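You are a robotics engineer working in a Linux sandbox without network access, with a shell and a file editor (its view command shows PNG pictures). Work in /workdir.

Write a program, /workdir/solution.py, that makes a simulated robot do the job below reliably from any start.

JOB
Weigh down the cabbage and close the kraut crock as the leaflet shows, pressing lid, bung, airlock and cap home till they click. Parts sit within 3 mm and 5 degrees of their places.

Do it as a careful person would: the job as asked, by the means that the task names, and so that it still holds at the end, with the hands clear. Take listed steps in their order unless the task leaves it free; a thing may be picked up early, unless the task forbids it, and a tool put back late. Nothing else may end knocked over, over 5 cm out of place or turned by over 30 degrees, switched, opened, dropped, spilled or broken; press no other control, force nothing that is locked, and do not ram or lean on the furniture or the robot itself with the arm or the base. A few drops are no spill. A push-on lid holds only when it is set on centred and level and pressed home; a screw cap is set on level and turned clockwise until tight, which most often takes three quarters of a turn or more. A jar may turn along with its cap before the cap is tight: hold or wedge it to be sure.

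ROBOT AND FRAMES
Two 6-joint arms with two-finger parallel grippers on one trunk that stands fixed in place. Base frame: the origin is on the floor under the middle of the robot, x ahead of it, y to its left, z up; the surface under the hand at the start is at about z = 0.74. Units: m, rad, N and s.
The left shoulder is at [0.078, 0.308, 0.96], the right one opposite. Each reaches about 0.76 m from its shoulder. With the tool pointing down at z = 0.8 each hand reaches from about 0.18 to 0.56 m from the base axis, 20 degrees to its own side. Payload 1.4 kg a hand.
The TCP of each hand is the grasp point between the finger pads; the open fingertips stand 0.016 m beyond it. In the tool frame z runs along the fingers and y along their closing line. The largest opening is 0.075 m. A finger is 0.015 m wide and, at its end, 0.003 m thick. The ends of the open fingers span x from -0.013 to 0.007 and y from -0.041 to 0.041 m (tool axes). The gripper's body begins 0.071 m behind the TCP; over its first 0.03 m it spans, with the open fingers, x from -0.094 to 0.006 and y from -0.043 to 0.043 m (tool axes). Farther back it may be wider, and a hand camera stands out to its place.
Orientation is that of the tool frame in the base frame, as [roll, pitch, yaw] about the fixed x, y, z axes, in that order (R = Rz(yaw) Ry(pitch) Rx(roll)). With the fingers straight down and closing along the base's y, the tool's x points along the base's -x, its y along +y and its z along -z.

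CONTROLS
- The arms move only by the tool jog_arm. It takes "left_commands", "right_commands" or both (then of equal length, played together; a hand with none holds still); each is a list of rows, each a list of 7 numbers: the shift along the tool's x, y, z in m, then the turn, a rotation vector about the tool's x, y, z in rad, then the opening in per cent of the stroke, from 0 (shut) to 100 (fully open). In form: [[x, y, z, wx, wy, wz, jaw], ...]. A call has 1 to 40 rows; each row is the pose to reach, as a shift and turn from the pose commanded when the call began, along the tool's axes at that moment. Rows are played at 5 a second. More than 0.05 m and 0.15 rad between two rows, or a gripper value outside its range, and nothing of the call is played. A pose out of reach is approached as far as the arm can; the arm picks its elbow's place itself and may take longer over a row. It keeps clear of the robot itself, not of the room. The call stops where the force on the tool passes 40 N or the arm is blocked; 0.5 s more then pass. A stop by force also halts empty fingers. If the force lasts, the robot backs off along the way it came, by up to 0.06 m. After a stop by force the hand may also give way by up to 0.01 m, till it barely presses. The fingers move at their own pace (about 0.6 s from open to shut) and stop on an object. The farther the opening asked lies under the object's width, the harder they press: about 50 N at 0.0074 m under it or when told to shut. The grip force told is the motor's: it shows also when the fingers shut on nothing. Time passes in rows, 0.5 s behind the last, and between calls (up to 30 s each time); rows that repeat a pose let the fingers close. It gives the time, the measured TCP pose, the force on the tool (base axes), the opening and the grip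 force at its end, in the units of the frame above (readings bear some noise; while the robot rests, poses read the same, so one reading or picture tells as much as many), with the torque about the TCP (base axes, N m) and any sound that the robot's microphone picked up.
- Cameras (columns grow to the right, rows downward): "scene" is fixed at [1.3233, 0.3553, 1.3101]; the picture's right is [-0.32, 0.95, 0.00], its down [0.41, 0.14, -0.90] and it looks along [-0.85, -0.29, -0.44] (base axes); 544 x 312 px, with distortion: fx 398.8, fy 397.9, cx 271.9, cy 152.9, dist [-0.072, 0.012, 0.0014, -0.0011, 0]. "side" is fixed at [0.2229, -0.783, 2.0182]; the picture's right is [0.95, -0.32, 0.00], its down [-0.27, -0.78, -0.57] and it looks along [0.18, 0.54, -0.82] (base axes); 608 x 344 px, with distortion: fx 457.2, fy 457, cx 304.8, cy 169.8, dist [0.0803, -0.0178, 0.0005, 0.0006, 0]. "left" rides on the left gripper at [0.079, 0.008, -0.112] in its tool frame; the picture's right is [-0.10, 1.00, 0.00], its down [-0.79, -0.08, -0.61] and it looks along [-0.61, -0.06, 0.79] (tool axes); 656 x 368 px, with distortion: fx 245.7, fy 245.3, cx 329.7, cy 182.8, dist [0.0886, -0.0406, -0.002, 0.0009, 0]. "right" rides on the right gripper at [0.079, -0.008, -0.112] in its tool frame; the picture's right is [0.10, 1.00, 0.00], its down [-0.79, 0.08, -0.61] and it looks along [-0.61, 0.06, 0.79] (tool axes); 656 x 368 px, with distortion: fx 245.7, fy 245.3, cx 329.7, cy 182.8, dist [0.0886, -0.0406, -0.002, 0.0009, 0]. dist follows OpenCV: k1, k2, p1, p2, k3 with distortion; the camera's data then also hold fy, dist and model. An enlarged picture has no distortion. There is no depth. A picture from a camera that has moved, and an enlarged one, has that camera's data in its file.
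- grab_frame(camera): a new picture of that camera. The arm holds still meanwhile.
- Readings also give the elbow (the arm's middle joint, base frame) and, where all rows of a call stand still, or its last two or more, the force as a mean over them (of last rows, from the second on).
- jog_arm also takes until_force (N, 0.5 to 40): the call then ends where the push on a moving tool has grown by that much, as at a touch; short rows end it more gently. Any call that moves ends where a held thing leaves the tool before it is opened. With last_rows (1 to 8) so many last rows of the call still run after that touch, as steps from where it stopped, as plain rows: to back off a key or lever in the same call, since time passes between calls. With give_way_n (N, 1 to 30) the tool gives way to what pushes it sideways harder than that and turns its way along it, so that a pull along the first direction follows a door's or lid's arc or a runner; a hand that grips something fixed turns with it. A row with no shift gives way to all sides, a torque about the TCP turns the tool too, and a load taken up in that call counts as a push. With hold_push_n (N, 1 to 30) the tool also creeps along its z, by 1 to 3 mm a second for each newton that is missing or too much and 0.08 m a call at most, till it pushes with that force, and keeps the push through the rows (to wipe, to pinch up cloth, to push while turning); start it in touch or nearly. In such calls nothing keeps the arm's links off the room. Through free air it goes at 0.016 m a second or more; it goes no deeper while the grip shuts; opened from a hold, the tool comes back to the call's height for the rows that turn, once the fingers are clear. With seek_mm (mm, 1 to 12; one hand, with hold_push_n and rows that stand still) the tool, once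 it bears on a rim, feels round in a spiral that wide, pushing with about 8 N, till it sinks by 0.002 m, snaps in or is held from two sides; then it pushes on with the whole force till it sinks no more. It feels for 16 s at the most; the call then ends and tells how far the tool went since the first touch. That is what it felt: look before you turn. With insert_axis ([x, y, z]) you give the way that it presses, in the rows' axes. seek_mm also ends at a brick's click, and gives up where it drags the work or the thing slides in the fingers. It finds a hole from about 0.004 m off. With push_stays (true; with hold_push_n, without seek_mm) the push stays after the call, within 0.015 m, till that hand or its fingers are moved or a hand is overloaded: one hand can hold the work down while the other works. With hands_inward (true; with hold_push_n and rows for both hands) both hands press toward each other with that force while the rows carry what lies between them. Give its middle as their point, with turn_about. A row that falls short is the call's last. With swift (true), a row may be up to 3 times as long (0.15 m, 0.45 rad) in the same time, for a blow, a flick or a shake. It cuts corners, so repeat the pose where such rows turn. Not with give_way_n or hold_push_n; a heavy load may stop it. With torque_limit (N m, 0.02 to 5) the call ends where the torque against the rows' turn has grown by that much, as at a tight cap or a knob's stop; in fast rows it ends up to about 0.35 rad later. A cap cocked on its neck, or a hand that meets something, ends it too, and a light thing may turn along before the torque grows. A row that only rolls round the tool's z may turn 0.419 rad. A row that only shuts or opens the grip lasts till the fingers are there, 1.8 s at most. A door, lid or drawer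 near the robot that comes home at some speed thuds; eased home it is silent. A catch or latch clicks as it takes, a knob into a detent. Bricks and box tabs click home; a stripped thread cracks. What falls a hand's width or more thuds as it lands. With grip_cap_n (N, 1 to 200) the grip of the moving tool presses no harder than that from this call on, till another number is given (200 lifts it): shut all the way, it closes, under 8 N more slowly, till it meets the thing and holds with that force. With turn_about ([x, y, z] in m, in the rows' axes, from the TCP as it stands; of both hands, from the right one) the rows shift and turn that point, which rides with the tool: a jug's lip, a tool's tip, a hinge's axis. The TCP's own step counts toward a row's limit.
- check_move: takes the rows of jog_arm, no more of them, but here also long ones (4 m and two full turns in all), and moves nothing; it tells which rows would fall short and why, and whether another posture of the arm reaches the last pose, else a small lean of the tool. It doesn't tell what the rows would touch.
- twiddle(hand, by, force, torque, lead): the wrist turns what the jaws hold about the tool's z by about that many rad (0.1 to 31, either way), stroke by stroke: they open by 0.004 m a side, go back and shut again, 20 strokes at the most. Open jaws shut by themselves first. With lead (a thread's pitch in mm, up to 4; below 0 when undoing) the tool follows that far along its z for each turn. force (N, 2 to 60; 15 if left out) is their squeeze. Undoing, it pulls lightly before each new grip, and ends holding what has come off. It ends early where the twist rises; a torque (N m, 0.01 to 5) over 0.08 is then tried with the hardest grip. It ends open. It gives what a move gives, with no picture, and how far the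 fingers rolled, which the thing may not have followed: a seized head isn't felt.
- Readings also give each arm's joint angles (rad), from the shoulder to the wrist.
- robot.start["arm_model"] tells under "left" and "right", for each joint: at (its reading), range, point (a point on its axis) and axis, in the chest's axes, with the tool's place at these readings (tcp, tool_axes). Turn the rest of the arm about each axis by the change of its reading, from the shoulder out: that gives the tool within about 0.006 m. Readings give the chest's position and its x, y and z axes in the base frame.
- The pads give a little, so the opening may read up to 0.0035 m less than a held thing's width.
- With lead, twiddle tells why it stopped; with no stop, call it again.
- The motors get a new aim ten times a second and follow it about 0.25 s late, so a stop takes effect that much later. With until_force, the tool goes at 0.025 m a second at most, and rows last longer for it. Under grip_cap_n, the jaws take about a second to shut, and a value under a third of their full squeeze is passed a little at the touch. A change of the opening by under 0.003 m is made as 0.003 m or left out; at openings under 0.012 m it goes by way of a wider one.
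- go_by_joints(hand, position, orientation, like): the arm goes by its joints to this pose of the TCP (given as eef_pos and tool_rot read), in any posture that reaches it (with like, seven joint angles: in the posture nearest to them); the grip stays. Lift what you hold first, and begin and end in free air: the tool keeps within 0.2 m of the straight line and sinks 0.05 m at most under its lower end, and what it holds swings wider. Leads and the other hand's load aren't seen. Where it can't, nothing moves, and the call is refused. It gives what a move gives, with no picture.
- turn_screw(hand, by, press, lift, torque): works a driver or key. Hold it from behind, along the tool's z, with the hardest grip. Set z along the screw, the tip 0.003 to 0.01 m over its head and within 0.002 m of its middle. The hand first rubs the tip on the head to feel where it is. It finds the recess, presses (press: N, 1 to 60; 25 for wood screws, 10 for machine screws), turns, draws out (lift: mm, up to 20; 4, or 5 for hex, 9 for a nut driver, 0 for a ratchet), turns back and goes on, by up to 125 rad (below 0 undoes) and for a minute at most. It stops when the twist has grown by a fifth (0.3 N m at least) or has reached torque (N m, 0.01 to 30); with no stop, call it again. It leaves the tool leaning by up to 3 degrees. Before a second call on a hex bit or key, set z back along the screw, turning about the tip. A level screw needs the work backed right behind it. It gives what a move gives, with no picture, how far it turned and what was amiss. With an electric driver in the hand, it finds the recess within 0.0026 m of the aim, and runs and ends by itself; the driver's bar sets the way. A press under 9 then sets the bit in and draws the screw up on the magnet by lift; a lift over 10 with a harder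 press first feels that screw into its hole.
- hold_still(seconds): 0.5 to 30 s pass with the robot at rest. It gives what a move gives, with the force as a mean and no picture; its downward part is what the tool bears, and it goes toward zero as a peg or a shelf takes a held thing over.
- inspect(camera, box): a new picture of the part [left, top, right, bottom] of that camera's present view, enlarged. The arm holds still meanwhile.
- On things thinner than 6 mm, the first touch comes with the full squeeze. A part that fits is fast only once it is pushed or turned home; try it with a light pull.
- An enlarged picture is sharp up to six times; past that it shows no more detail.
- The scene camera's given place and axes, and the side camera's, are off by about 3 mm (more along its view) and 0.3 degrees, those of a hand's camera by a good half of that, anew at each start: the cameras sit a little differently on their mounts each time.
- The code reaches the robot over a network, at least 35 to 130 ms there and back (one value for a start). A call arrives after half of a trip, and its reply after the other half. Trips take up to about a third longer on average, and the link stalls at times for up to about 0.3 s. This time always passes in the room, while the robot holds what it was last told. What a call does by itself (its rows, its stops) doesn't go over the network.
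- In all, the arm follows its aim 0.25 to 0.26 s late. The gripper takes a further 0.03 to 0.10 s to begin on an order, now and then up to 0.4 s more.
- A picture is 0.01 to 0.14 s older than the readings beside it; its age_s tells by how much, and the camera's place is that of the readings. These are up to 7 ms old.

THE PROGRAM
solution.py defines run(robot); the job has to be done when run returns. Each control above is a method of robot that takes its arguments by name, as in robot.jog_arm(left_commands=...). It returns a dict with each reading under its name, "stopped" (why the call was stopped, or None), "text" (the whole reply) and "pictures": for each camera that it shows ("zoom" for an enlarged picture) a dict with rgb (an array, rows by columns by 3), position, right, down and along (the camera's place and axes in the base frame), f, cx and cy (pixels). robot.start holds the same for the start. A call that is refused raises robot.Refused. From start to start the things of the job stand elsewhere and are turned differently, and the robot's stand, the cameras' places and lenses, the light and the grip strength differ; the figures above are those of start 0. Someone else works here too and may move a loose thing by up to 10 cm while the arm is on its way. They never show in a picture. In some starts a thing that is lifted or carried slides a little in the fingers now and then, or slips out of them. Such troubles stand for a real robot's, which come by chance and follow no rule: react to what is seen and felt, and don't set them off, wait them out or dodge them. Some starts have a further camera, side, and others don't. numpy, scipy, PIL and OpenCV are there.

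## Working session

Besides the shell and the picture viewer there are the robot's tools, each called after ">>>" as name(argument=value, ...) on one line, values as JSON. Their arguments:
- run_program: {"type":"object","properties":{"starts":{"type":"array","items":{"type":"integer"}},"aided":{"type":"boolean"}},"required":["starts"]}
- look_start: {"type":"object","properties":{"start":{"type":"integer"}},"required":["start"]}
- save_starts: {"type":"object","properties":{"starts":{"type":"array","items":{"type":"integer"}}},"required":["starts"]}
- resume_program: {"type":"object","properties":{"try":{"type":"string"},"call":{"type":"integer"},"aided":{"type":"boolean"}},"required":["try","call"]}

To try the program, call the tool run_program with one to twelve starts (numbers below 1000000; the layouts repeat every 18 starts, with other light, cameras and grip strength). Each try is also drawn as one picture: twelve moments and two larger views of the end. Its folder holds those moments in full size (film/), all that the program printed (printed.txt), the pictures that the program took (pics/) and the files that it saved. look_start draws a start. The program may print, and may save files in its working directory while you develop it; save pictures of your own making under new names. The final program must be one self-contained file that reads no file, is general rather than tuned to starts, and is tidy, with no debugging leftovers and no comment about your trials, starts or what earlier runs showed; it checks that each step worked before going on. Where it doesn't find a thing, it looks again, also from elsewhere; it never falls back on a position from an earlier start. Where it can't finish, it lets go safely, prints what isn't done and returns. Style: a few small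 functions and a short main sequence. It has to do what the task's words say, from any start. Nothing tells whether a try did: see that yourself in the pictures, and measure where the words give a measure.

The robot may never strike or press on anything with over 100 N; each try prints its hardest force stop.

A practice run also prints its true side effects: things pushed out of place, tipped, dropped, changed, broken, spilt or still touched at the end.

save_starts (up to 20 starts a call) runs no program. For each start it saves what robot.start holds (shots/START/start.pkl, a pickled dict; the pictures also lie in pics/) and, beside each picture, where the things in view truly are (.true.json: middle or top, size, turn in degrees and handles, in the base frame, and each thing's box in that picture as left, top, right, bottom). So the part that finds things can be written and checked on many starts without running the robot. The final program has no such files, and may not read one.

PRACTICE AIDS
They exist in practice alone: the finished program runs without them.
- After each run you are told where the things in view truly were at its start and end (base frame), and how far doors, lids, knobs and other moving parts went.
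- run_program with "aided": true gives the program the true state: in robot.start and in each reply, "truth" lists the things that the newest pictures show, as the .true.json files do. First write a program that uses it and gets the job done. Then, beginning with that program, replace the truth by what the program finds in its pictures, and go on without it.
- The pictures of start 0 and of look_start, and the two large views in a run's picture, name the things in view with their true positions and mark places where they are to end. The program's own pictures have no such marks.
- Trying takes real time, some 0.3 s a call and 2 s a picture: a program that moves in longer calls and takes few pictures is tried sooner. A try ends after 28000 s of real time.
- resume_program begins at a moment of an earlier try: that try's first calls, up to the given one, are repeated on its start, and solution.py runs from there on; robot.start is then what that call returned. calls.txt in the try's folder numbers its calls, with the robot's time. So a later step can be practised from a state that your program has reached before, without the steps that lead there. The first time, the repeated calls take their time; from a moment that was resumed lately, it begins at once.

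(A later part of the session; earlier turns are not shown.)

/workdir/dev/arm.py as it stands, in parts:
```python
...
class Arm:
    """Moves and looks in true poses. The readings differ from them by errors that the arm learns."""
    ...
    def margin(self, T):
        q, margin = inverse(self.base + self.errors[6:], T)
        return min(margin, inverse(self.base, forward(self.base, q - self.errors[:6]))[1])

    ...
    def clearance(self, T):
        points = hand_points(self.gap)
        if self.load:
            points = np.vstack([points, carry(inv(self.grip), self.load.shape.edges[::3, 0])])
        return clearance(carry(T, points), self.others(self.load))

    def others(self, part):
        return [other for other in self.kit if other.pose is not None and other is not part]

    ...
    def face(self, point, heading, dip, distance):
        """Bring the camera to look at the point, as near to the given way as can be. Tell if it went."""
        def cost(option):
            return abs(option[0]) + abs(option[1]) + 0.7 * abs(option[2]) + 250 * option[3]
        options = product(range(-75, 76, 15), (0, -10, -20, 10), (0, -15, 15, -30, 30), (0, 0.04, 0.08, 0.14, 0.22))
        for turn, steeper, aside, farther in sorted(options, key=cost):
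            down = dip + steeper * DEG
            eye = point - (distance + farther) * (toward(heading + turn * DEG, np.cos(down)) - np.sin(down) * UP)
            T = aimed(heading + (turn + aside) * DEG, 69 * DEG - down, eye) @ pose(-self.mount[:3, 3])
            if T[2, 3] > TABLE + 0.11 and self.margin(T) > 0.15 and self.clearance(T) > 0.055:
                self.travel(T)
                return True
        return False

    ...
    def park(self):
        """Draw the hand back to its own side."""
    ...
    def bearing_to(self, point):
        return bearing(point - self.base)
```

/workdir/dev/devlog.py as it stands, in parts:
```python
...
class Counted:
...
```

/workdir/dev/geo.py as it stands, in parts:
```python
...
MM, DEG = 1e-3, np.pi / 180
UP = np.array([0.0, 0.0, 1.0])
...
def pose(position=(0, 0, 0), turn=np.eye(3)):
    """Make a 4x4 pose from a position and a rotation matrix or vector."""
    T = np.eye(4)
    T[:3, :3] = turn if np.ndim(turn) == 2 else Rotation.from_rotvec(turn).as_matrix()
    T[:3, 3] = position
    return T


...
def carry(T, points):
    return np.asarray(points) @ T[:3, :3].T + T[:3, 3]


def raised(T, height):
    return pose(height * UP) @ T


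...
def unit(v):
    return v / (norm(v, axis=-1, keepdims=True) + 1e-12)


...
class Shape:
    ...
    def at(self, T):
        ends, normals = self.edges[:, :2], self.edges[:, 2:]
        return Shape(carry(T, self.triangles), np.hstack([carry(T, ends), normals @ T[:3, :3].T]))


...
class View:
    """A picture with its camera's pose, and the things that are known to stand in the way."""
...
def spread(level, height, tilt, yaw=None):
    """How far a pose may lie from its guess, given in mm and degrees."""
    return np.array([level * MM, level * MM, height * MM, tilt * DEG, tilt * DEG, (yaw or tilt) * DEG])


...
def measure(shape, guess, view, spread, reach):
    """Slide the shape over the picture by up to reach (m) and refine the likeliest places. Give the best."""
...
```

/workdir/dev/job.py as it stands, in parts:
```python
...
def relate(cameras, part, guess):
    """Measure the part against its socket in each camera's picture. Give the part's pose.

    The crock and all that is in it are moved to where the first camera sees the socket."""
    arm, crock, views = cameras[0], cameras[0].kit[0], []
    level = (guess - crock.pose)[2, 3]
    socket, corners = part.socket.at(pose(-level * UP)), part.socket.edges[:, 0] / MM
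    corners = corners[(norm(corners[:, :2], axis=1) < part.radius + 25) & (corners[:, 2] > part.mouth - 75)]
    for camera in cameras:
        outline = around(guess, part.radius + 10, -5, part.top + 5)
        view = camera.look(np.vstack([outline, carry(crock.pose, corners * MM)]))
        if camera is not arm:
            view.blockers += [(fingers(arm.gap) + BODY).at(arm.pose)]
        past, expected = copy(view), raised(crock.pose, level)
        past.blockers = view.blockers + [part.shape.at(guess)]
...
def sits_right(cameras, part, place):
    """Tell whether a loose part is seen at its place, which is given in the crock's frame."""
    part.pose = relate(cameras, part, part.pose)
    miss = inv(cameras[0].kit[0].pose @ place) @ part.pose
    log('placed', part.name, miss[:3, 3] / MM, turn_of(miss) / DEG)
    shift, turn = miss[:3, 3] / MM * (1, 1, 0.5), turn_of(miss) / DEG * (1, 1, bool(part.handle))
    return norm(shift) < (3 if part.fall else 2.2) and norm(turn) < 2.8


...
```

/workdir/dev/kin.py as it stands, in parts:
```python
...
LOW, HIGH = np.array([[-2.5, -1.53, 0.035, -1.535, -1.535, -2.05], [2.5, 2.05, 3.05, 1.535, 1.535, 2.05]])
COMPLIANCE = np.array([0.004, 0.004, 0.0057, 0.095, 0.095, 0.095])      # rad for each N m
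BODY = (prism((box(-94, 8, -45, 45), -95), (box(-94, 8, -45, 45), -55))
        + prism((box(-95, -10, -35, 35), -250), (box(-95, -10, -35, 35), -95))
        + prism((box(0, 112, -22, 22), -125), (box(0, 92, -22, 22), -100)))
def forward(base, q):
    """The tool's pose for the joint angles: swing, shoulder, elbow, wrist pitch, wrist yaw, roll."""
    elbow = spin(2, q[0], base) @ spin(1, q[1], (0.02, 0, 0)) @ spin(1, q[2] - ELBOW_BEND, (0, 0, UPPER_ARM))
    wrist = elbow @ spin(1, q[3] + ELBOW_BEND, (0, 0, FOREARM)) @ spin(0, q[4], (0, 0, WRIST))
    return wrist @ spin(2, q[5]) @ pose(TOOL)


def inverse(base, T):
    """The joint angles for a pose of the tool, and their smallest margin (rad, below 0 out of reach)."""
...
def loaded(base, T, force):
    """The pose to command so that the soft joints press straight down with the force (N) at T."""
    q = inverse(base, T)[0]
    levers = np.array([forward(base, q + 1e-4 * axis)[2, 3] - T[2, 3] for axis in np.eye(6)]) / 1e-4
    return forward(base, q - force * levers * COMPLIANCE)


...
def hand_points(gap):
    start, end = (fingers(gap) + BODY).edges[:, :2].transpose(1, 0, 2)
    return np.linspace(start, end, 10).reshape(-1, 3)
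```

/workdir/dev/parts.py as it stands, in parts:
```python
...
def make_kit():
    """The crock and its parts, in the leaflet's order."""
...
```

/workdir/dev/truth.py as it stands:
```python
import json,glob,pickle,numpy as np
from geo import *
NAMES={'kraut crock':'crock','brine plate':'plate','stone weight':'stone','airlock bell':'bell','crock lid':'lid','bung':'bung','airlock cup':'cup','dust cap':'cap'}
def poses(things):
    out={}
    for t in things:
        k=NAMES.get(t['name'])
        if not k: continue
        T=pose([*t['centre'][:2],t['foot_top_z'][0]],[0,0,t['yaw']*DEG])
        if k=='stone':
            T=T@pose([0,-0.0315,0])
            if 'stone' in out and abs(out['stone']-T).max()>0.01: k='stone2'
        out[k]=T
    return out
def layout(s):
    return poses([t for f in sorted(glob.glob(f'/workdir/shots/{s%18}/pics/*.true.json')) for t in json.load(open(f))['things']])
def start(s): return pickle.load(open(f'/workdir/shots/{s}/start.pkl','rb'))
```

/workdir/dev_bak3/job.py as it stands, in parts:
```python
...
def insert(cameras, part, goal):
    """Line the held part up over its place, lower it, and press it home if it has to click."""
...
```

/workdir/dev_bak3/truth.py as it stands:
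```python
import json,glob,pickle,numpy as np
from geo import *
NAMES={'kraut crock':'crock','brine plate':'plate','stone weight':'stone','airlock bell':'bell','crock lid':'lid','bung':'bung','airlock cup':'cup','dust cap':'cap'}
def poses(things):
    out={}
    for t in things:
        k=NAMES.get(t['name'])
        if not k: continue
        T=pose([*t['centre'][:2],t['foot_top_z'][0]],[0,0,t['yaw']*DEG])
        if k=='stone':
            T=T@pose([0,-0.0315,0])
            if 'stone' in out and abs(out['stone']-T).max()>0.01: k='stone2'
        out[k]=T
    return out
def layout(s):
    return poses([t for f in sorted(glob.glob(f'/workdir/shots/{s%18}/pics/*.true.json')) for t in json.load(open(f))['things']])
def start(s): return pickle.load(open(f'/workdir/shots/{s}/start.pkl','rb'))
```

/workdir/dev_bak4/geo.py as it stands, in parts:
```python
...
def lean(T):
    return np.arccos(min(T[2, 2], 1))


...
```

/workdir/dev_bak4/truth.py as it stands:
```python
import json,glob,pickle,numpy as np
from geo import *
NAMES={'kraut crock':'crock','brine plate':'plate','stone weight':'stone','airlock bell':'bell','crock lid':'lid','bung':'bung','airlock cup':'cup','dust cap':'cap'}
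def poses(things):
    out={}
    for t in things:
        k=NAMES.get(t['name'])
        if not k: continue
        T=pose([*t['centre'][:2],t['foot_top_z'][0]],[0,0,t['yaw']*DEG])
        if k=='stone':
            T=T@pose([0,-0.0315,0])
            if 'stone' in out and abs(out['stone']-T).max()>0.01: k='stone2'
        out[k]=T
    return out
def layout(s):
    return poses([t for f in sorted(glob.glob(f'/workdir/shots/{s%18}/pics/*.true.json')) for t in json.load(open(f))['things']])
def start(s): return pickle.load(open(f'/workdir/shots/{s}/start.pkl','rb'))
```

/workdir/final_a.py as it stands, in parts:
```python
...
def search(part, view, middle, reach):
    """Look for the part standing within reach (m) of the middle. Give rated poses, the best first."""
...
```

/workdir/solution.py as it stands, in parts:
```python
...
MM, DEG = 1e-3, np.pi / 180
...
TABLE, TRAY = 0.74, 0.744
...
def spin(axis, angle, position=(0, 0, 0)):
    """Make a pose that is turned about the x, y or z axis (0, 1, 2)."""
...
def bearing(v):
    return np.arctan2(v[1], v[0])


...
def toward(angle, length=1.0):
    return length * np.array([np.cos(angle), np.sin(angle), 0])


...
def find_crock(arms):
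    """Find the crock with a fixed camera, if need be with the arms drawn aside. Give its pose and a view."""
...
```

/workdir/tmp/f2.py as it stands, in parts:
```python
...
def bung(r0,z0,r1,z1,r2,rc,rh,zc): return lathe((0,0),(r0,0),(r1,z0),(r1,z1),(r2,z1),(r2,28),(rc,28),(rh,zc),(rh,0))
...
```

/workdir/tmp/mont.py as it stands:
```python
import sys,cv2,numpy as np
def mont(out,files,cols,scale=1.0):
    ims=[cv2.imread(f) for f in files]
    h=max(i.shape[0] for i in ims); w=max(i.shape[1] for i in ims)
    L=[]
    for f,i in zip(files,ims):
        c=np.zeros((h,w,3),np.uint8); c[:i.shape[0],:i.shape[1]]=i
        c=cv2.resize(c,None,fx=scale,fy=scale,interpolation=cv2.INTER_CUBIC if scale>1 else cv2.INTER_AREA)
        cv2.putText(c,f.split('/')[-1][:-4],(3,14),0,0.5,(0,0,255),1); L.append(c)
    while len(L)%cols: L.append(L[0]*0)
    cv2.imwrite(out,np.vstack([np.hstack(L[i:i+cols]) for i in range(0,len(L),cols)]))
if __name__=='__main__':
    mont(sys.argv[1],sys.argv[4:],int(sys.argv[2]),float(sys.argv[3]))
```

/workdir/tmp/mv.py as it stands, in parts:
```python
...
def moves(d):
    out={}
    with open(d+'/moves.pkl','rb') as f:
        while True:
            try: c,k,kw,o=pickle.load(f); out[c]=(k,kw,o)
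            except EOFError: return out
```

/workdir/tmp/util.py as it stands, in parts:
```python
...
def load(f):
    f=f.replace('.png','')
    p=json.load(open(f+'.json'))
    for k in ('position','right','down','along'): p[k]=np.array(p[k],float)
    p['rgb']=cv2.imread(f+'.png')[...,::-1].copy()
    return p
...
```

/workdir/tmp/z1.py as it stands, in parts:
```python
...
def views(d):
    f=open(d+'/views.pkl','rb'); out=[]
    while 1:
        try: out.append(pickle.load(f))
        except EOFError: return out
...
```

```bash
cd /workdir && cat tmp/util.py; cat > tmp/l1.py <<'E'
import sys,glob,pickle,re,numpy as np,cv2,builtins
sys.path.insert(0,'/workdir/dev')
builtins.log=builtins.show=lambda *a,**k:None
from parts import *
np.set_printoptions(precision=1,suppress=True,linewidth=200,sign=' ',floatmode='fixed')
kit=make_kit(); lid,bung,cup=kit[4].shape,kit[5].shape,kit[6].shape
def mk(d):
    T=d['T']; return View(dict(position=T[:3,3],right=T[:3,0],down=T[:3,1],along=T[:3,2],f=d['f'],cx=d['centre'][0]+.5,cy=d['centre'][1]+.5,rgb=cv2.imdecode(d['jpg'],1)))
def one(d):
    V=[];f=open(d+'/views.pkl','rb')
    while 1:
        try: v=pickle.load(f)
        except EOFError: break
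        if v['info'].get('name')=='bell' and 'crock' in v['info']: V.append(v)
    if len(V)<2: return
    out=d[-9:]
    A=[];B=[]
    for v in V[-2:]:
        view=mk(v); c=v['info']['crock']
        L=raised(c,.187)
        S=[lid.at(pose(-.036*UP)),bung.at(pose(-.014*UP)),cup.at(pose(-.008*UP))]
        view.blockers=[S[1].at(L)]
        Tl,ql=measure(S[0],L,view,spread(3,1,.5),.005)
        view.blockers=[S[0].at(Tl)]
        Tb,qb=measure(S[1],Tl,view,spread(1.5,.5,2),.003)
        view.blockers=[S[0].at(Tl),S[1].at(Tb),kit[7].shape.at(v['info']['T'])]
        Tc,qc=measure(S[2],Tl,view,spread(1.5,.5,2),.003)
        r=unit(np.cross((L-view.T)[:3,3],UP))
        g=lambda T,z:(carry(T,z*MM*UP)-carry(Tl,z*MM*UP))@r/MM
        A.append(r[:2]); B.append([g(Tb,7),g(Tc,14),g(Tc,70),(v['info']['T'][:3,3]+.023*v['info']['T'][:3,2]-carry(Tl,.04*UP))@r/MM])
        out+=f' q {ql:.2f} {qb:.2f} {qc:.2f}'
    X=np.linalg.solve(A,B).T
    return out+f' bung {X[0]} cupfoot {X[1]} cuptop {X[2]} bell {X[3]}'
if __name__=='__main__':
    from multiprocessing import Pool
    with Pool(8) as p:
        for o in p.map(one,sorted(sum([glob.glob('/workdir/runs/'+a+'*') for a in sys.argv[1:]],[]))): print(o)
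E
nproc; OMP_NUM_THREADS=1 python3 tmp/l1.py 028 031 033_start1 033_start3
```

```text
import json,cv2,numpy as np
def load(f):
    f=f.replace('.png','')
    p=json.load(open(f+'.json'))
    for k in ('position','right','down','along'): p[k]=np.array(p[k],float)
    p['rgb']=cv2.imread(f+'.png')[...,::-1].copy()
    return p
def project(p,X):
    d=np.asarray(X,float)-p['position']; z=d@p['along']
    x,y=(d@p['right'])/z,(d@p['down'])/z
    if 'dist' in p:
        k1,k2,p1,p2,k3=p['dist']; r2=x*x+y*y; g=1+k1*r2+k2*r2*r2
        x,y=x*g+2*p1*x*y+p2*(r2+2*x*x),y*g+p1*(r2+2*y*y)+2*p2*x*y
    return np.stack([p['cx']+p['f']*x,p['cy']+p.get('fy',p['f'])*y],-1)
def rectify(p,c,r0,z0,z1,ppm=8,step=5):
    v=np.array([c[0],c[1],0])-p['position']; v[2]=0; v/=np.linalg.norm(v); s=np.array([v[1],-v[0],0])
    rr=np.arange(-r0*ppm,r0*ppm)/ppm; zz=np.arange(z1*ppm,z0*ppm,-1)/ppm
    X=np.array([c[0],c[1],0.74])+rr[None,:,None]*s*1e-3+zz[:,None,None]*np.array([0,0,1e-3])
    uv=project(p,X).astype(np.float32)
    im=cv2.remap(p['rgb'],uv[...,0],uv[...,1],cv2.INTER_CUBIC)
    ov=im.copy()
    for r in range(-r0//step*step,r0,step):
        x=int((r+r0)*ppm); cv2.line(ov,(x,0),(x,im.shape[0]),(255,255,255),1); cv2.putText(im,str(r),(x,12),0,0.35,(0,0,0),1)
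    for z in range(z0//step*step,z1,step):
        y=int((z1-z)*ppm); cv2.line(ov,(0,y),(im.shape[1],y),(255,255,255),1); cv2.putText(im,str(z),(0,y),0,0.35,(0,0,0),1)
    return cv2.addWeighted(im,0.8,ov,0.2,0)
def save(f,im): cv2.imwrite(f,im[...,::-1])
def hcat(L):
    h=max(i.shape[0] for i in L)
    return np.hstack([np.pad(i,((0,h-i.shape[0]),(0,0),(0,0))) for i in L])
def vcat(L):
    w=max(i.shape[1] for i in L)
    return np.vstack([np.pad(i,((0,0),(0,w-i.shape[1]),(0,0))) for i in L])
def plan(p,c,z,r0,ppm=4,step=10):
    rr=np.arange(-r0*ppm,r0*ppm)/ppm
    X=np.array([c[0],c[1],z])+rr[None,:,None]*np.array([1e-3,0,0])-rr[:,None,None]*np.array([0,1e-3,0])
    uv=project(p,X).astype(np.float32)
    im=cv2.remap(p['rgb'],uv[...,0],uv[...,1],cv2.INTER_CUBIC); ov=im.copy()
    for r in range(-r0//step*step,r0,step):
        x=int((r+r0)*ppm); cv2.line(ov,(x,0),(x,im.shape[0]),(255,255,255),1); cv2.putText(im,str(r),(x,12),0,0.35,(0,0,255),1)
        y=int((r0-r)*ppm); cv2.line(ov,(0,y),(im.shape[1],y),(255,255,255),1); cv2.putText(im,str(r),(0,y),0,0.35,(0,0,255),1)
    return cv2.addWeighted(im,0.8,ov,0.2,0)
2
8_start62 q 0.71 0.33 0.61 q 0.72 0.63 0.68 bung [-0.1  0.1] cupfoot [-0.1  0.1] cuptop [-0.3  0.1] bell [ 0.6  1.0]
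None
8_start64 q 0.00 0.26 0.52 q 0.73 0.66 0.62 bung [ 0.0  0.0] cupfoot [ 0.1  0.1] cuptop [ 0.4 -0.1] bell [ 0.6 -0.7]
8_start66 q 0.77 0.50 0.55 q 0.77 0.63 0.60 bung [-0.0  0.0] cupfoot [ 0.0  0.0] cuptop [-0.1  0.0] bell [-0.1  0.3]
8_start67 q 0.00 0.26 0.67 q 0.78 0.63 0.66 bung [-0.0 -0.0] cupfoot [ 0.0  0.0] cuptop [-0.0  0.0] bell [-0.7  0.0]
8_start69 q 0.00 0.24 0.66 q 0.76 0.64 0.61 bung [-0.0  0.0] cupfoot [ 0.0  0.0] cuptop [-0.0  0.0] bell [-0.6 -0.3]
8_start70 q 0.00 0.16 0.61 q 0.76 0.66 0.62 bung [ 0.1  0.3] cupfoot [ 0.3  0.3] cuptop [ 1.4  1.0] bell [ 1.8  0.9]
8_start71 q 0.66 0.29 0.52 q 0.72 0.67 0.54 bung [ 0.2 -0.1] cupfoot [ 0.2 -0.1] cuptop [ 0.6  0.2] bell [ 2.0 -0.2]
8_start72 q 0.71 0.45 0.75 q 0.66 0.65 0.44 bung [-0.1  0.1] cupfoot [ 0.1  0.3] cuptop [ 0.1  0.4] bell [ 1.4  0.3]
8_start73 q 0.69 0.33 0.58 q 0.78 0.64 0.63 bung [-0.1 -0.1] cupfoot [-0.2 -0.1] cuptop [-0.4 -0.6] bell [-0.3  0.1]
8_start74 q 0.66 0.29 0.59 q 0.80 0.70 0.70 bung [-0.1  0.1] cupfoot [-0.2  0.3] cuptop [-0.1  0.3] bell [ 1.3 -0.4]
None
1_start80 q 0.71 0.36 0.56 q 0.81 0.64 0.64 bung [ 0.1  0.1] cupfoot [ 0.2  0.3] cuptop [ 0.7  0.5] bell [ 0.0  1.6]
1_start81 q 0.00 0.27 0.59 q 0.78 0.65 0.59 bung [ 0.0  0.1] cupfoot [ 0.1  0.1] cuptop [ 0.4  0.2] bell [ 0.7  0.3]
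1_start82 q 0.00 0.34 0.59 q 0.78 0.65 0.71 bung [ 0.1  0.1] cupfoot [ 0.2  0.2] cuptop [ 0.6  0.5] bell [ 0.1  1.0]
1_start83 q 0.00 0.40 0.66 q 0.75 0.67 0.61 bung [-0.0  0.1] cupfoot [ 0.1  0.1] cuptop [ 0.3  0.1] bell [ 0.8 -0.5]
1_start84 q 0.75 0.38 0.51 q 0.80 0.66 0.69 bung [ 0.0  0.1] cupfoot [ 0.1  0.1] cuptop [ 0.1  0.3] bell [ 0.6  0.0]
1_start85 q 0.00 0.43 0.71 q 0.75 0.64 0.72 bung [-0.0  0.1] cupfoot [ 0.1  0.0] cuptop [ 0.2  0.0] bell [-0.2 -0.4]
1_start87 q 0.00 0.08 0.55 q 0.75 0.63 0.60 bung [ 1.4 -1.1] cupfoot [ 0.4  0.4] cuptop [ 1.6  0.9] bell [ 1.1  1.6]
1_start89 q 0.61 0.28 0.59 q 0.79 0.65 0.66 bung [ 0.3 -0.0] cupfoot [ 0.5  0.0] cuptop [ 1.1  0.2] bell [ 1.0  0.8]
1_start92 q 0.76 0.41 0.56 q 0.74 0.62 0.61 bung [-0.1 -0.1] cupfoot [-0.1  0.0] cuptop [-0.4  0.5] bell [-0.8  0.8]
1_start93 q 0.00 0.26 0.59 q 0.81 0.69 0.57 bung [-0.0  0.1] cupfoot [ 0.1  0.1] cuptop [ 0.3  0.1] bell [ 0.4 -0.7]
1_start95 q 0.70 0.26 0.59 q 0.80 0.65 0.64 bung [-0.1  0.1] cupfoot [-0.0  0.0] cuptop [-0.1  0.1] bell [-1.5 -0.6]
1_start96 q 0.70 0.29 0.59 q 0.75 0.65 0.56 bung [-0.1  0.2] cupfoot [ 0.1  0.2] cuptop [ 0.3  0.5] bell [ 1.1  0.9]
start1008 q 0.72 0.44 0.53 q 0.76 0.63 0.65 bung [ 0.1  0.2] cupfoot [ 0.2  0.2] cuptop [ 1.0  0.6] bell [ 0.9  1.3]
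start3010 q 0.00 0.36 0.49 q 0.68 0.64 0.56 bung [ 0.2  0.2] cupfoot [ 0.4  0.3] cuptop [ 1.4  0.7] bell [ 1.3  0.2]
```

```bash
cd /workdir && python3 - <<'E'
import sys; sys.path.insert(0,'dev')
import truth,numpy as np
np.set_printoptions(precision=3,suppress=True)
for k,T in truth.layout(7).items(): print(k,T[:3,3])
for s in range(18): print(s, truth.layout(s)['crock'][:2,3],end='; ')
E
ls runs/033_start4003/v03*; python3 tmp/mont.py tmp/m1.png 2 1.0 runs/033_start4003/v033_*.jpg runs/033_start4003/v035_*.jpg
```

```text
crock [0.336 0.447 0.74 ]
plate [0.219 0.665 0.744]
stone [0.071 0.594 0.744]
stone2 [0.149 0.516 0.744]
bell [0.559 0.134 0.744]
lid [0.598 0.279 0.744]
bung [0.46  0.233 0.744]
cup [0.502 0.177 0.744]
cap [0.629 0.127 0.744]
0 [0.554 0.012]; 1 [ 0.521 -0.032]; 2 [0.556 0.025]; 3 [0.54  0.022]; 4 [ 0.56  -0.014]; 5 [ 0.542 -0.011]; 6 [0.555 0.009]; 7 [0.336 0.447]; 8 [ 0.532 -0.029]; 9 [0.537 0.055]; 10 [0.531 0.061]; 11 [0.588 0.078]; 12 [ 0.523 -0.034]; 13 [0.554 0.035]; 14 [0.608 0.06 ]; 15 [0.561 0.084]; 16 [0.56  0.047]; 17 [ 0.554 -0.057]; runs/033_start4003/v030_012.jpg
runs/033_start4003/v033_013.jpg
runs/033_start4003/v035_014.jpg
```

View /workdir/tmp/m1.png

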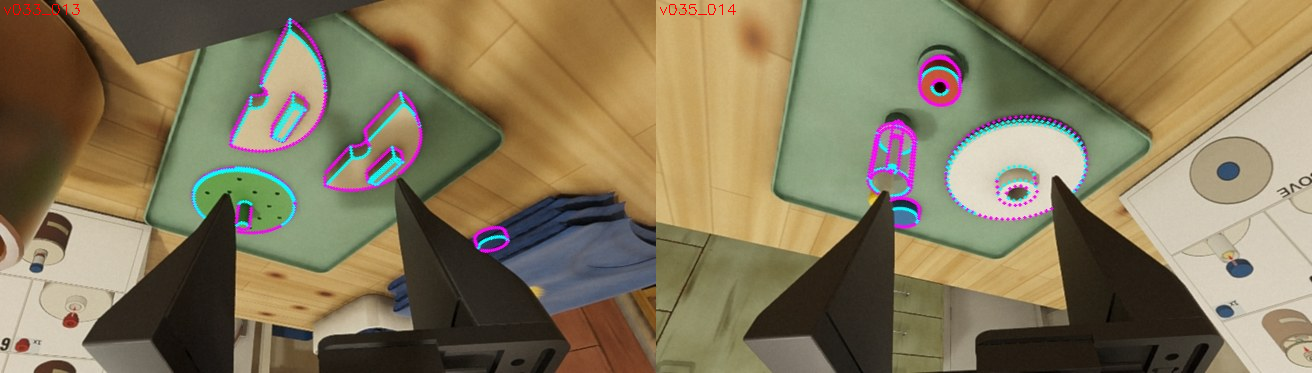

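```bash
cd /workdir && cat > tmp/l2.py <<'E'
import re,glob,sys,numpy as np,pickle
np.set_printoptions(precision=1,suppress=True,linewidth=200,sign=' ',floatmode='fixed')
def vecs(l): return [np.array([float(x) for x in v.replace(',',' ').split()]) for v in re.findall(r'\[([^\[\]]*[ ,][^\[\]]*)\]',l)]
R={}
for d in sorted(sum([glob.glob('/workdir/runs/'+a+'*') for a in sys.argv[1:]],[])):
    part=None
    for l in open(d+'/log.txt'):
        m=re.search(r'plan (\w+) (\w+) ([\d.]+)',l)
        if m:
            part=m[1]; p=vecs(l)[0]; b=np.arctan2(p[1]-(308 if m[2]=='left' else -308),p[0]-78)
            M=np.array([[np.cos(b),np.sin(b),0],[-np.sin(b),np.cos(b),0],[0,0,1]])
        elif part and ' press' in l:
            v=vecs(l); R.setdefault((part,int(l.split()[2])),[]).append(np.r_[M@v[0],M@v[1],M@v[2]])
for k in sorted(R):
    a=np.array(R[k]); print(k,len(a),'F',a[:,:3].mean(0),'d',a[:,3:6].mean(0),'turn',a[:,6:].mean(0),'sd',a[:,[0,3,7]].std(0))
E
python3 tmp/l2.py 028 031 033
```

```text
('bung', 0) 24 F [-1.4 -0.0 -0.0] d [ 0.3  0.2  0.1] turn [ 0.0  0.0  0.1] sd [ 1.7  0.5  0.2]
('bung', 5) 24 F [-3.7  0.4 11.0] d [-0.5  0.3  1.5] turn [-0.0 -0.1  0.1] sd [ 2.3  0.7  0.2]
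('bung', 8) 24 F [-2.9  0.4 13.4] d [-1.3  0.4 -1.6] turn [-0.0  0.3  0.1] sd [ 1.0  0.7  0.2]
('bung', 11) 23 F [-1.6  0.1 15.6] d [-2.6  0.4 -5.7] turn [ 0.0  0.8  0.1] sd [ 1.3  0.7  0.3]
('bung', 14) 5 F [-1.4  0.0 17.9] d [-3.0 -0.1 -8.2] turn [-0.1  1.1  0.1] sd [ 2.0  0.9  0.2]
('bung', 17) 2 F [-0.3  0.2 20.4] d [ -4.1   0.2 -11.8] turn [-0.2  1.5  0.0] sd [ 1.9  0.8  0.1]
('cap', 0) 24 F [-0.9  0.1 -0.8] d [-0.2 -0.3 -0.1] turn [-0.0 -0.1  0.0] sd [ 1.8  0.3  0.3]
('cap', 5) 24 F [-1.0 -0.0  6.8] d [-0.5  0.1 -1.7] turn [-0.0  0.1  0.0] sd [ 1.2  0.4  0.2]
('cap', 8) 24 F [-0.6  0.1 11.2] d [-1.3  0.0 -3.6] turn [ 0.0  0.4  0.1] sd [ 1.1  0.5  0.3]
('cap', 11) 21 F [-0.9  0.4 14.8] d [-2.6 -0.1 -6.3] turn [-0.1  0.8  0.1] sd [ 1.0  0.3  0.3]
('cap', 14) 4 F [-1.9  0.1 17.5] d [-3.3 -0.9 -8.2] turn [-0.1  1.2  0.0] sd [ 1.3  0.3  0.0]
('cup', 0) 24 F [-0.8  0.3 -1.5] d [-0.1  0.0 -0.2] turn [-0.0  0.1 -0.0] sd [ 1.5  0.5  0.2]
('cup', 5) 25 F [-0.7  0.0  7.4] d [-0.0  0.1 -0.9] turn [-0.0  0.0 -0.0] sd [ 1.2  1.9  0.8]
('cup', 8) 25 F [-1.1  0.0 11.6] d [-0.8  0.1 -3.0] turn [-0.0  0.3 -0.0] sd [ 1.3  1.9  0.7]
('cup', 11) 25 F [-1.7  0.5 14.9] d [-2.1  0.2 -5.6] turn [-0.0  0.7 -0.0] sd [ 1.5  1.8  0.8]
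('cup', 14) 17 F [-2.1  0.4 17.8] d [-3.0  0.2 -8.2] turn [-0.1  1.1 -0.0] sd [ 1.5  2.3  0.8]
('cup', 17) 2 F [-0.6  0.6 19.4] d [ 1.3  0.9 -5.7] turn [-0.1 -0.3 -0.2] sd [ 1.2  2.9  1.0]
('cup', 20) 2 F [ 0.3 -0.4 22.1] d [ -0.9   1.1 -10.1] turn [-0.1  0.7 -0.1] sd [ 0.8  4.3  1.5]
('cup', 23) 1 F [-9.6 -0.1  7.7] d [ 11.4   0.4   9.4] turn [-0.3 -4.3 -0.2] sd [ 0.0  0.0  0.0]
('lid', 0) 24 F [-1.1  0.1 -1.5] d [-0.1  0.2  0.1] turn [-0.1  0.0  0.2] sd [ 1.6  0.2  0.2]
('lid', 5) 24 F [-0.5  0.4  6.4] d [-0.8  0.0 -1.5] turn [-0.1  0.2  0.1] sd [ 1.4  0.3  0.2]
('lid', 8) 24 F [-0.7  0.2 10.6] d [-1.2 -0.0 -3.1] turn [-0.2  0.4  0.1] sd [ 1.3  0.3  0.2]
('lid', 11) 24 F [-1.4  0.4 14.3] d [-2.7  0.2 -5.4] turn [-0.1  0.9  0.2] sd [ 1.3  0.4  0.2]
('lid', 14) 17 F [-2.1  0.4 17.7] d [-3.8  0.2 -7.9] turn [-0.1  1.2  0.1] sd [ 1.6  0.3  0.2]
```

```bash
cd /workdir && cp -r dev dev_bak5 && python3 - <<'E'
import re
def sub(f,a,b):
    s=open(f).read(); assert s.count(a)==1,(f,a,s.count(a)); open(f,'w').write(s.replace(a,b))
sub('dev/arm.py',"""            if T[2, 3] > TABLE + 0.11 and self.margin(T) > 0.15 and self.clearance(T) > 0.055:
""","""            free = T[2, 3] > TABLE + 0.11 and norm(eye - self.base) > 0.11
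            if free and self.margin(T) > 0.15 and self.clearance(T) > 0.055:
""")
sub('dev/kin.py',"""    return forward(base, q - force * levers * COMPLIANCE)
""","""    return pose(toward(q[0], -force * SPLAY)) @ forward(base, q - force * levers * COMPLIANCE)
""")
sub('dev/kin.py',"""# rad for each N m
""","""# rad for each N m
SPLAY = 0.1 * MM                                                        # of the tool outward, for each N it bears
""")
sub('dev/job.py',"""    The crock and all that is in it are moved to where the first camera sees the socket.\"\"\"
    arm, crock, views = cameras[0], cameras[0].kit[0], []
    level = (guess - crock.pose)[2, 3]
""","""    The crock and all that is in it are moved to where the first camera sees the socket at the part's level,
    or farther down for a part that is to fall, since the socket may lean.\"\"\"
    arm, crock, views = cameras[0], cameras[0].kit[0], []
    level = (guess - crock.pose)[2, 3] - 1.5 * part.fall * MM
""")
sub('dev/job.py',"""    return norm(shift) < (3 if part.fall else 2.2) and norm(turn) < 2.8
""","""    if part.fall and norm(shift) < 6 and norm(turn) < 5:
        if norm(shift) > 3:
            print(f'The {part.name} is in, but {norm(shift):.1f} mm off centre, and too deep to be gripped again.')
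        return True
    return norm(shift) < 2.2 and norm(turn) < 2.8
""")
E
cat > tmp/looks_tail.py <<'E'

def run(robot):
    robot = devlog.Counted(robot)
    kit = make_kit(); crock = kit[0]
    arms = [Arm(robot, side, kit) for side in ('left', 'right')]
    crock.pose, view = find_crock(arms)
    def go(arm, *a):
        try:
            ok = arm.face(*a)
            if not ok: print('no pose', arm.side, a)
        except Trouble as e: print('TROUBLE', e, a)
    for arm in arms: arm.park()
    for turn, dip, ahead in ((0, 50, -0.03), (30, 40, 0), (-25, 55, -0.1), (0, 45, 0.08)):
        for offset in ((ahead, 0.28), (ahead, -0.28), (-0.12, 0)):
            point = carry(spin(2, bearing(crock.pose[:3, 3]), crock.pose[:3, 3]), (*offset, TRAY - TABLE))
            arm = min(arms, key=lambda arm: norm(arm.base - point))
            go(arm, point, arm.bearing_to(point) + np.sign(offset[1]) * turn * DEG, dip * DEG, 0.35)
            print(arm.side, (arm.pose[:3, 3] / MM).round(), 'hands apart', round(norm((arms[0].pose - arms[1].pose)[:3, 3]) / MM))
    for arm in arms: arm.park()
    foot = crock.pose[:3, 3]
    for arm in arms:
        go(arm, foot + 0.1 * UP, arm.bearing_to(foot), 40 * DEG, 0.4); arm.park()
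    print([l[:170] for l in open('replies.txt') if 'out of reach' in l or 'blocked' in l])
E
python3 build.py dev && cat tmp/looks_tail.py >> solution.py
```

```text
1172 lines
```

>>> run_program(starts=[7,12,14,17,15])

```text
start 7: the program ran to its end; ended at 88 s after 22 calls; force stops 0; side effects: none; picture: runs/034_start7/film.png
truly, at the start (base frame, m): kraut crock middle [0.336, 0.447, 0.82], turned 0.0 degrees; brine plate middle [0.219, 0.665, 0.762], turned -45.0 degrees; stone weight middle [0.049, 0.616, 0.761], turned 45.0 degrees; stone weight middle [0.127, 0.538, 0.761], turned 45.0 degrees; airlock bell middle [0.559, 0.134, 0.767], turned -45.0 degrees; crock lid middle [0.598, 0.279, 0.762], turned -45.0 degrees; bung middle [0.46, 0.233, 0.758], turned -45.0 degrees; airlock cup middle [0.502, 0.177, 0.783], turned -45.0 degrees; dust cap middle [0.629, 0.127, 0.752], turned -45.0 degrees; airlock parts tray middle [0.573, 0.212, 0.751], turned -45.0 degrees; kraut crock leaflet middle [0.584, 0.616, 0.873], turned -40.0 degrees; crock weights tray middle [0.141, 0.643, 0.747], turned -45.0 degrees
truly, at the end (base frame, m): kraut crock middle [0.336, 0.447, 0.82], turned 0.0 degrees; brine plate middle [0.219, 0.665, 0.762], turned -45.0 degrees; stone weight middle [0.049, 0.616, 0.761], turned 45.0 degrees; stone weight middle [0.127, 0.538, 0.761], turned 45.0 degrees; airlock bell middle [0.559, 0.134, 0.767], turned -45.0 degrees; crock lid middle [0.598, 0.279, 0.762], turned -45.0 degrees; bung middle [0.46, 0.233, 0.758], turned -45.0 degrees; airlock cup middle [0.502, 0.177, 0.783], turned -45.0 degrees; dust cap middle [0.629, 0.127, 0.752], turned -45.0 degrees; crock weights tray middle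 [0.141, 0.643, 0.747], turned -45.0 degrees
left [ 90. 512. 949.] hands apart 853
left [427. 262. 933.] hands apart 577
left [167. 321. 983.] hands apart 645
left [158. 510. 931.] hands apart 836
left [458. 336. 929.] hands apart 654
left [141. 409. 926.] hands apart 743
left [ 20. 443. 938.] hands apart 814
left [404. 174. 938.] hands apart 487
left [206. 332. 954.] hands apart 650
left [132. 552. 920.] hands apart 883
left [478. 328. 922.] hands apart 652
left [151. 394. 929.] hands apart 726
["left hand out of reach, approached as far as the arm can: row 16 (row 16: the arm would meet the robot's body; short by 0.015 m and 0.035 rad)\n", "left hand out of reach, approached as far as the arm can: row 16 (row 16: the arm would meet the robot's body; short by 0.004 m and 0.0 rad)\n"]

start 12: the program ran to its end; ended at 66 s after 22 calls; force stops 0; side effects: none; picture: runs/034_start12/film.png
truly, at the start (base frame, m): kraut crock middle [0.523, -0.034, 0.82], turned -112.0 degrees; brine plate middle [0.675, 0.265, 0.762], turned -90.0 degrees; stone weight middle [0.52, 0.351, 0.761], turned 0.0 degrees; stone weight middle [0.52, 0.241, 0.761], turned 0.0 degrees; airlock bell middle [0.54, -0.35, 0.767], turned -90.0 degrees; crock lid middle [0.67, -0.275, 0.762], turned -90.0 degrees; bung middle [0.54, -0.21, 0.758], turned -90.0 degrees; airlock cup middle [0.53, -0.28, 0.783], turned -90.0 degrees; dust cap middle [0.585, -0.405, 0.752], turned -90.0 degrees; crock weights tray middle [0.605, 0.305, 0.747], turned -90.0 degrees
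truly, at the end (base frame, m): kraut crock middle [0.523, -0.034, 0.82], turned -112.0 degrees; brine plate middle [0.675, 0.265, 0.762], turned -90.0 degrees; stone weight middle [0.52, 0.351, 0.761], turned 0.0 degrees; stone weight middle [0.52, 0.241, 0.761], turned 0.0 degrees; airlock bell middle [0.54, -0.35, 0.767], turned -90.0 degrees; crock lid middle [0.67, -0.275, 0.762], turned -90.0 degrees; bung middle [0.54, -0.21, 0.758], turned -90.0 degrees; airlock cup middle [0.53, -0.28, 0.783], turned -90.0 degrees; dust cap middle [0.585, -0.405, 0.752], turned -90.0 degrees
left [394. 250. 933.] hands apart 747
right [ 354. -303.  930.] hands apart 554
right [305. -95. 931.] hands apart 356
left [405. 182. 906.] hands apart 295
right [ 379. -232.  907.] hands apart 415
right [ 284. -113.  910.] hands apart 319
left [350. 297. 941.] hands apart 416
right [ 306. -340.  938.] hands apart 638
right [319. -83. 942.] hands apart 381
left [486. 245. 921.] hands apart 369
right [ 448. -310.  920.] hands apart 556
right [ 292. -103.  922.] hands apart 398
[]

start 14: the program ran to its end; ended at 79 s after 22 calls; force stops 0; side effects: none; picture: runs/034_start14/film.png
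truly, at the start (base frame, m): kraut crock middle [0.608, 0.06, 0.82], turned 44.0 degrees; brine plate middle [0.675, 0.315, 0.762], turned -90.0 degrees; stone weight middle [0.52, 0.401, 0.761], turned 0.0 degrees; stone weight middle [0.52, 0.291, 0.761], turned 0.0 degrees; airlock bell middle [0.54, -0.3, 0.767], turned -90.0 degrees; crock lid middle [0.67, -0.225, 0.762], turned -90.0 degrees; bung middle [0.54, -0.16, 0.758], turned -90.0 degrees; airlock cup middle [0.53, -0.23, 0.783], turned -90.0 degrees; dust cap middle [0.585, -0.355, 0.752], turned -90.0 degrees; crock weights tray middle [0.605, 0.355, 0.747], turned -90.0 degrees
truly, at the end (base frame, m): kraut crock middle [0.608, 0.06, 0.82], turned 44.0 degrees; brine plate middle [0.675, 0.315, 0.762], turned -90.0 degrees; stone weight middle [0.52, 0.401, 0.761], turned 0.0 degrees; stone weight middle [0.52, 0.291, 0.761], turned 0.0 degrees; airlock bell middle [0.54, -0.3, 0.767], turned -90.0 degrees; crock lid middle [0.67, -0.225, 0.762], turned -90.0 degrees; bung middle [0.54, -0.16, 0.758], turned -90.0 degrees; airlock cup middle [0.53, -0.23, 0.783], turned -90.0 degrees; dust cap middle [0.585, -0.355, 0.752], turned -90.0 degrees
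left [450. 318. 931.] hands apart 812
right [ 500. -236.  932.] hands apart 556
left [396.  95. 930.] hands apart 348
left [477. 246. 911.] hands apart 483
right [ 511. -162.  908.] hands apart 409
left [370. 113. 906.] hands apart 309
left [401. 354. 941.] hands apart 529
right [ 457. -281.  939.] hands apart 637
left [409.  86. 943.] hands apart 369
left [541. 327. 922.] hands apart 613
right [ 592. -226.  921.] hands apart 555
left [382. 103. 919.] hands apart 390
[]

start 17: the program ran to its end; ended at 72 s after 22 calls; force stops 0; side effects: none; picture: runs/034_start17/film.png
truly, at the start (base frame, m): kraut crock middle [0.554, -0.057, 0.82], turned 103.0 degrees; brine plate middle [0.629, 0.173, 0.762], turned -89.0 degrees; stone weight middle [0.474, 0.257, 0.761], turned 1.0 degrees; stone weight middle [0.475, 0.147, 0.761], turned 1.0 degrees; airlock bell middle [0.536, -0.387, 0.767], turned 144.0 degrees; crock lid middle [0.639, -0.311, 0.762], turned -88.0 degrees; bung middle [0.506, -0.251, 0.758], turned -88.0 degrees; airlock cup middle [0.499, -0.321, 0.783], turned -88.0 degrees; dust cap middle [0.559, -0.444, 0.752], turned -88.0 degrees; airlock parts tray middle [0.575, -0.343, 0.751], turned -88.0 degrees; crock weights tray middle [0.559, 0.212, 0.747], turned -89.0 degrees
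truly, at the end (base frame, m): kraut crock middle [0.554, -0.057, 0.82], turned 103.0 degrees; brine plate middle [0.629, 0.173, 0.762], turned -89.0 degrees; stone weight middle [0.474, 0.257, 0.761], turned 1.0 degrees; stone weight middle [0.475, 0.147, 0.761], turned 1.0 degrees; airlock bell middle [0.536, -0.387, 0.767], turned 144.0 degrees; crock lid middle [0.639, -0.311, 0.762], turned -88.0 degrees; bung middle [0.506, -0.251, 0.758], turned -88.0 degrees; airlock cup middle [0.499, -0.321, 0.783], turned -88.0 degrees; dust cap middle [0.559, -0.444, 0.752], turned -88.0 degrees; folded blue t-shirt middle [0.599, 0.676, 0.789], turned 90.0 degrees
left [444. 236. 932.] hands apart 760
right [ 389. -316.  932.] hands apart 554
right [ 345. -104.  930.] hands apart 354
left [456. 162. 908.] hands apart 289
right [ 415. -249.  910.] hands apart 412
right [ 318. -120.  908.] hands apart 314
left [405. 281. 939.] hands apart 411
right [ 341. -354.  940.] hands apart 638
right [356. -92. 942.] hands apart 376
left [535. 224. 921.] hands apart 364
right [ 481. -327.  920.] hands apart 554
right [ 330. -112.  920.] hands apart 394
[]

start 15: the program ran to its end; ended at 72 s after 22 calls; force stops 0; side effects: none; picture: runs/034_start15/film.png
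truly, at the start (base frame, m): kraut crock middle [0.561, 0.084, 0.82], turned 57.0 degrees; brine plate middle [0.675, 0.315, 0.762], turned -90.0 degrees; stone weight middle [0.52, 0.401, 0.761], turned 0.0 degrees; stone weight middle [0.52, 0.291, 0.761], turned 0.0 degrees; airlock bell middle [0.535, -0.324, 0.767], turned -123.0 degrees; crock lid middle [0.67, -0.225, 0.762], turned -90.0 degrees; bung middle [0.54, -0.16, 0.758], turned -90.0 degrees; airlock cup middle [0.53, -0.23, 0.783], turned -90.0 degrees; dust cap middle [0.585, -0.355, 0.752], turned -90.0 degrees; crock weights tray middle [0.605, 0.355, 0.747], turned -90.0 degrees
truly, at the end (base frame, m): kraut crock middle [0.561, 0.084, 0.82], turned 57.0 degrees; brine plate middle [0.675, 0.315, 0.762], turned -90.0 degrees; stone weight middle [0.52, 0.401, 0.761], turned 0.0 degrees; stone weight middle [0.52, 0.291, 0.761], turned 0.0 degrees; airlock bell middle [0.535, -0.324, 0.767], turned -123.0 degrees; crock lid middle [0.67, -0.225, 0.762], turned -90.0 degrees; bung middle [0.54, -0.16, 0.758], turned -90.0 degrees; airlock cup middle [0.53, -0.23, 0.783], turned -90.0 degrees; dust cap middle [0.585, -0.355, 0.752], turned -90.0 degrees
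left [376. 328. 932.] hands apart 791
right [ 450. -221.  932.] hands apart 554
left [336. 116. 931.] hands apart 356
left [405. 258. 908.] hands apart 482
right [ 458. -149.  908.] hands apart 411
left [312. 131. 907.] hands apart 316
left [324. 362. 941.] hands apart 530
right [ 410. -269.  940.] hands apart 637
left [348. 104. 944.] hands apart 379
left [468. 340. 920.] hands apart 613
right [ 542. -209.  921.] hands apart 554
left [322. 123. 920.] hands apart 398
[]
```

```bash
cd /workdir && cat > tmp/l3.py <<'E'
import sys,glob,pickle,numpy as np
sys.path.insert(0,'/workdir/dev')
from kin import *
np.set_printoptions(precision=2,suppress=True,linewidth=200)
R=[]
for d in glob.glob('/workdir/runs/03[1-4]*')+glob.glob('/workdir/runs/028*'):
    try: f=open(d+'/moves.pkl','rb')
    except: continue
    while 1:
        try: c,k,kw,o=pickle.load(f)
        except EOFError: break
        for s,y in (('left',.308),('right',-.308)):
            if s+'_commands' in kw:
                T=pose(o[s+'_eef_pos'],Rotation.from_euler('xyz',o[s+'_tool_rot']).as_matrix()); b=np.array([.078,y,.96])
                P=carry(T,hand_points(.075))
                R.append((norm(P-b,axis=1).min(),d[-12:],c,s,inverse(b,T)[0],norm((T[:3,3]-b)[:2]),'body' in o['text']))
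R.sort(key=lambda r:r[0])
for r in R[:26]: print(f'{r[0]:.3f}',*r[1:5],f'{r[5]:.3f}',r[6])
print([ (round(r[0],3),r[1],r[2]) for r in R if r[6]])
E
python3 tmp/l3.py
```

```text
0.051 s/034_start7 17 left [ 1.07 -0.71  2.47  1.28  0.38  1.29] 0.113 True
0.059 s/034_start7 11 left [ 1.32 -0.6   2.45  1.34  0.47  1.64] 0.119 True
0.060 33_start4003 8 left [ 0.5  -1.02  2.36  1.16  0.03 -0.  ] 0.129 True
0.060 33_start4003 43 left [ 0.49 -1.02  2.35  1.15  0.03 -0.01] 0.130 True
0.060 33_start4003 36 left [ 0.16 -0.75  2.38  1.15  0.03 -0.  ] 0.132 True
0.060 33_start4003 32 left [ 1.57 -0.52  2.4   0.91  0.07  0.08] 0.182 False
0.061 33_start4003 67 left [ 1.55 -0.52  2.4   0.91  0.06  0.05] 0.182 False
0.061 33_start4003 71 left [ 0.15 -0.75  2.38  1.15  0.03 -0.01] 0.132 True
0.061 33_start4003 72 left [ 0.15 -0.75  2.38  1.15  0.03 -0.01] 0.132 False
0.089 s/034_start7 7 left [ 0.15 -0.68  2.24  1.43 -0.02 -0.1 ] 0.090 False
0.092 s/034_start7 14 left [ 0.2  -0.45  2.27  1.26 -0.   -0.06] 0.130 False
0.098 s/034_start7 12 left [ 1.97 -0.54  2.36  1.15  0.18  0.79] 0.147 False
0.101 s/034_start7 15 left [ 1.36 -0.28  2.31  0.69  0.02  0.04] 0.250 False
0.119 33_start4003 10 left [ 1.41 -0.53  2.24  1.31  0.69  1.37] 0.173 False
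0.119 s/034_start7 5 left [ 1.51 -0.24  2.14  1.08  0.01  0.05] 0.204 False
0.120 33_start4003 45 left [ 1.41 -0.52  2.24  1.31  0.7   1.38] 0.175 False
0.121 33_start4003 41 left [ 0.43 -0.64  2.09  1.27 -0.02 -0.04] 0.156 False
0.122 33_start4003 6 left [ 0.42 -0.64  2.09  1.28 -0.02 -0.05] 0.156 False
0.123 s/034_start7 19 left [ 0.41 -0.86  2.1   1.41 -0.04 -0.07] 0.109 False
0.124 /034_start12 10 right [ 0.78 -0.21  2.33  0.52  0.06  0.1 ] 0.283 False
0.127 /031_start84 46 right [ 0.76 -0.2   2.33  0.5   0.03  0.14] 0.288 False
0.130 /031_start81 46 left [-0.72 -0.19  2.33  0.48 -0.04 -0.08] 0.290 False
0.134 /034_start15 10 left [-0.66 -0.16  2.3   0.5  -0.05 -0.08] 0.293 False
0.134 s/034_start7 8 left [ 1.16 -0.31  2.26  0.94 -0.22 -0.74] 0.217 False
0.135 /034_start12 12 right [-0.13 -0.2   2.16  0.98 -0.13 -0.54] 0.230 False
0.137 /031_start84 50 right [-0.15 -0.18  2.12  0.97 -0.15 -0.49] 0.239 False
[(np.float64(0.051), 's/034_start7', 17), (np.float64(0.059), 's/034_start7', 11), (np.float64(0.06), '33_start4003', 8), (np.float64(0.06), '33_start4003', 43), (np.float64(0.06), '33_start4003', 36), (np.float64(0.061), '33_start4003', 71)]
```

```bash
cd /workdir && python3 - <<'E'
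def sub(f,a,b):
    s=open(f).read(); assert s.count(a)==1,(f,a,s.count(a)); open(f,'w').write(s.replace(a,b))
sub('dev/arm.py',"""            free = T[2, 3] > TABLE + 0.11 and norm(eye - self.base) > 0.11
            if free and self.margin(T) > 0.15 and self.clearance(T) > 0.055:
""","""            if T[2, 3] > TABLE + 0.11 and self.margin(T) > 0.15 and self.clearance(T) > 0.055:
""")
sub('dev/arm.py',"""        points = hand_points(self.gap)
        if self.load:
            points = np.vstack([points, carry(inv(self.grip), self.load.shape.edges[::3, 0])])
        return clearance(carry(T, points), self.others(self.load))
""","""        \"\"\"The room that the hand and its load have at this pose, to the parts and to the arm's own shoulder.\"\"\"
        points = carry(T, hand_points(self.gap))
        if self.load:
            points = np.vstack([points, carry(T @ inv(self.grip), self.load.shape.edges[::3, 0])])
        return min(clearance(points, self.others(self.load)), norm(points - self.base, axis=1).min() - 0.04)
""")
E
python3 build.py dev && cat tmp/looks_tail.py >> solution.py
```

```text
1172 lines
```

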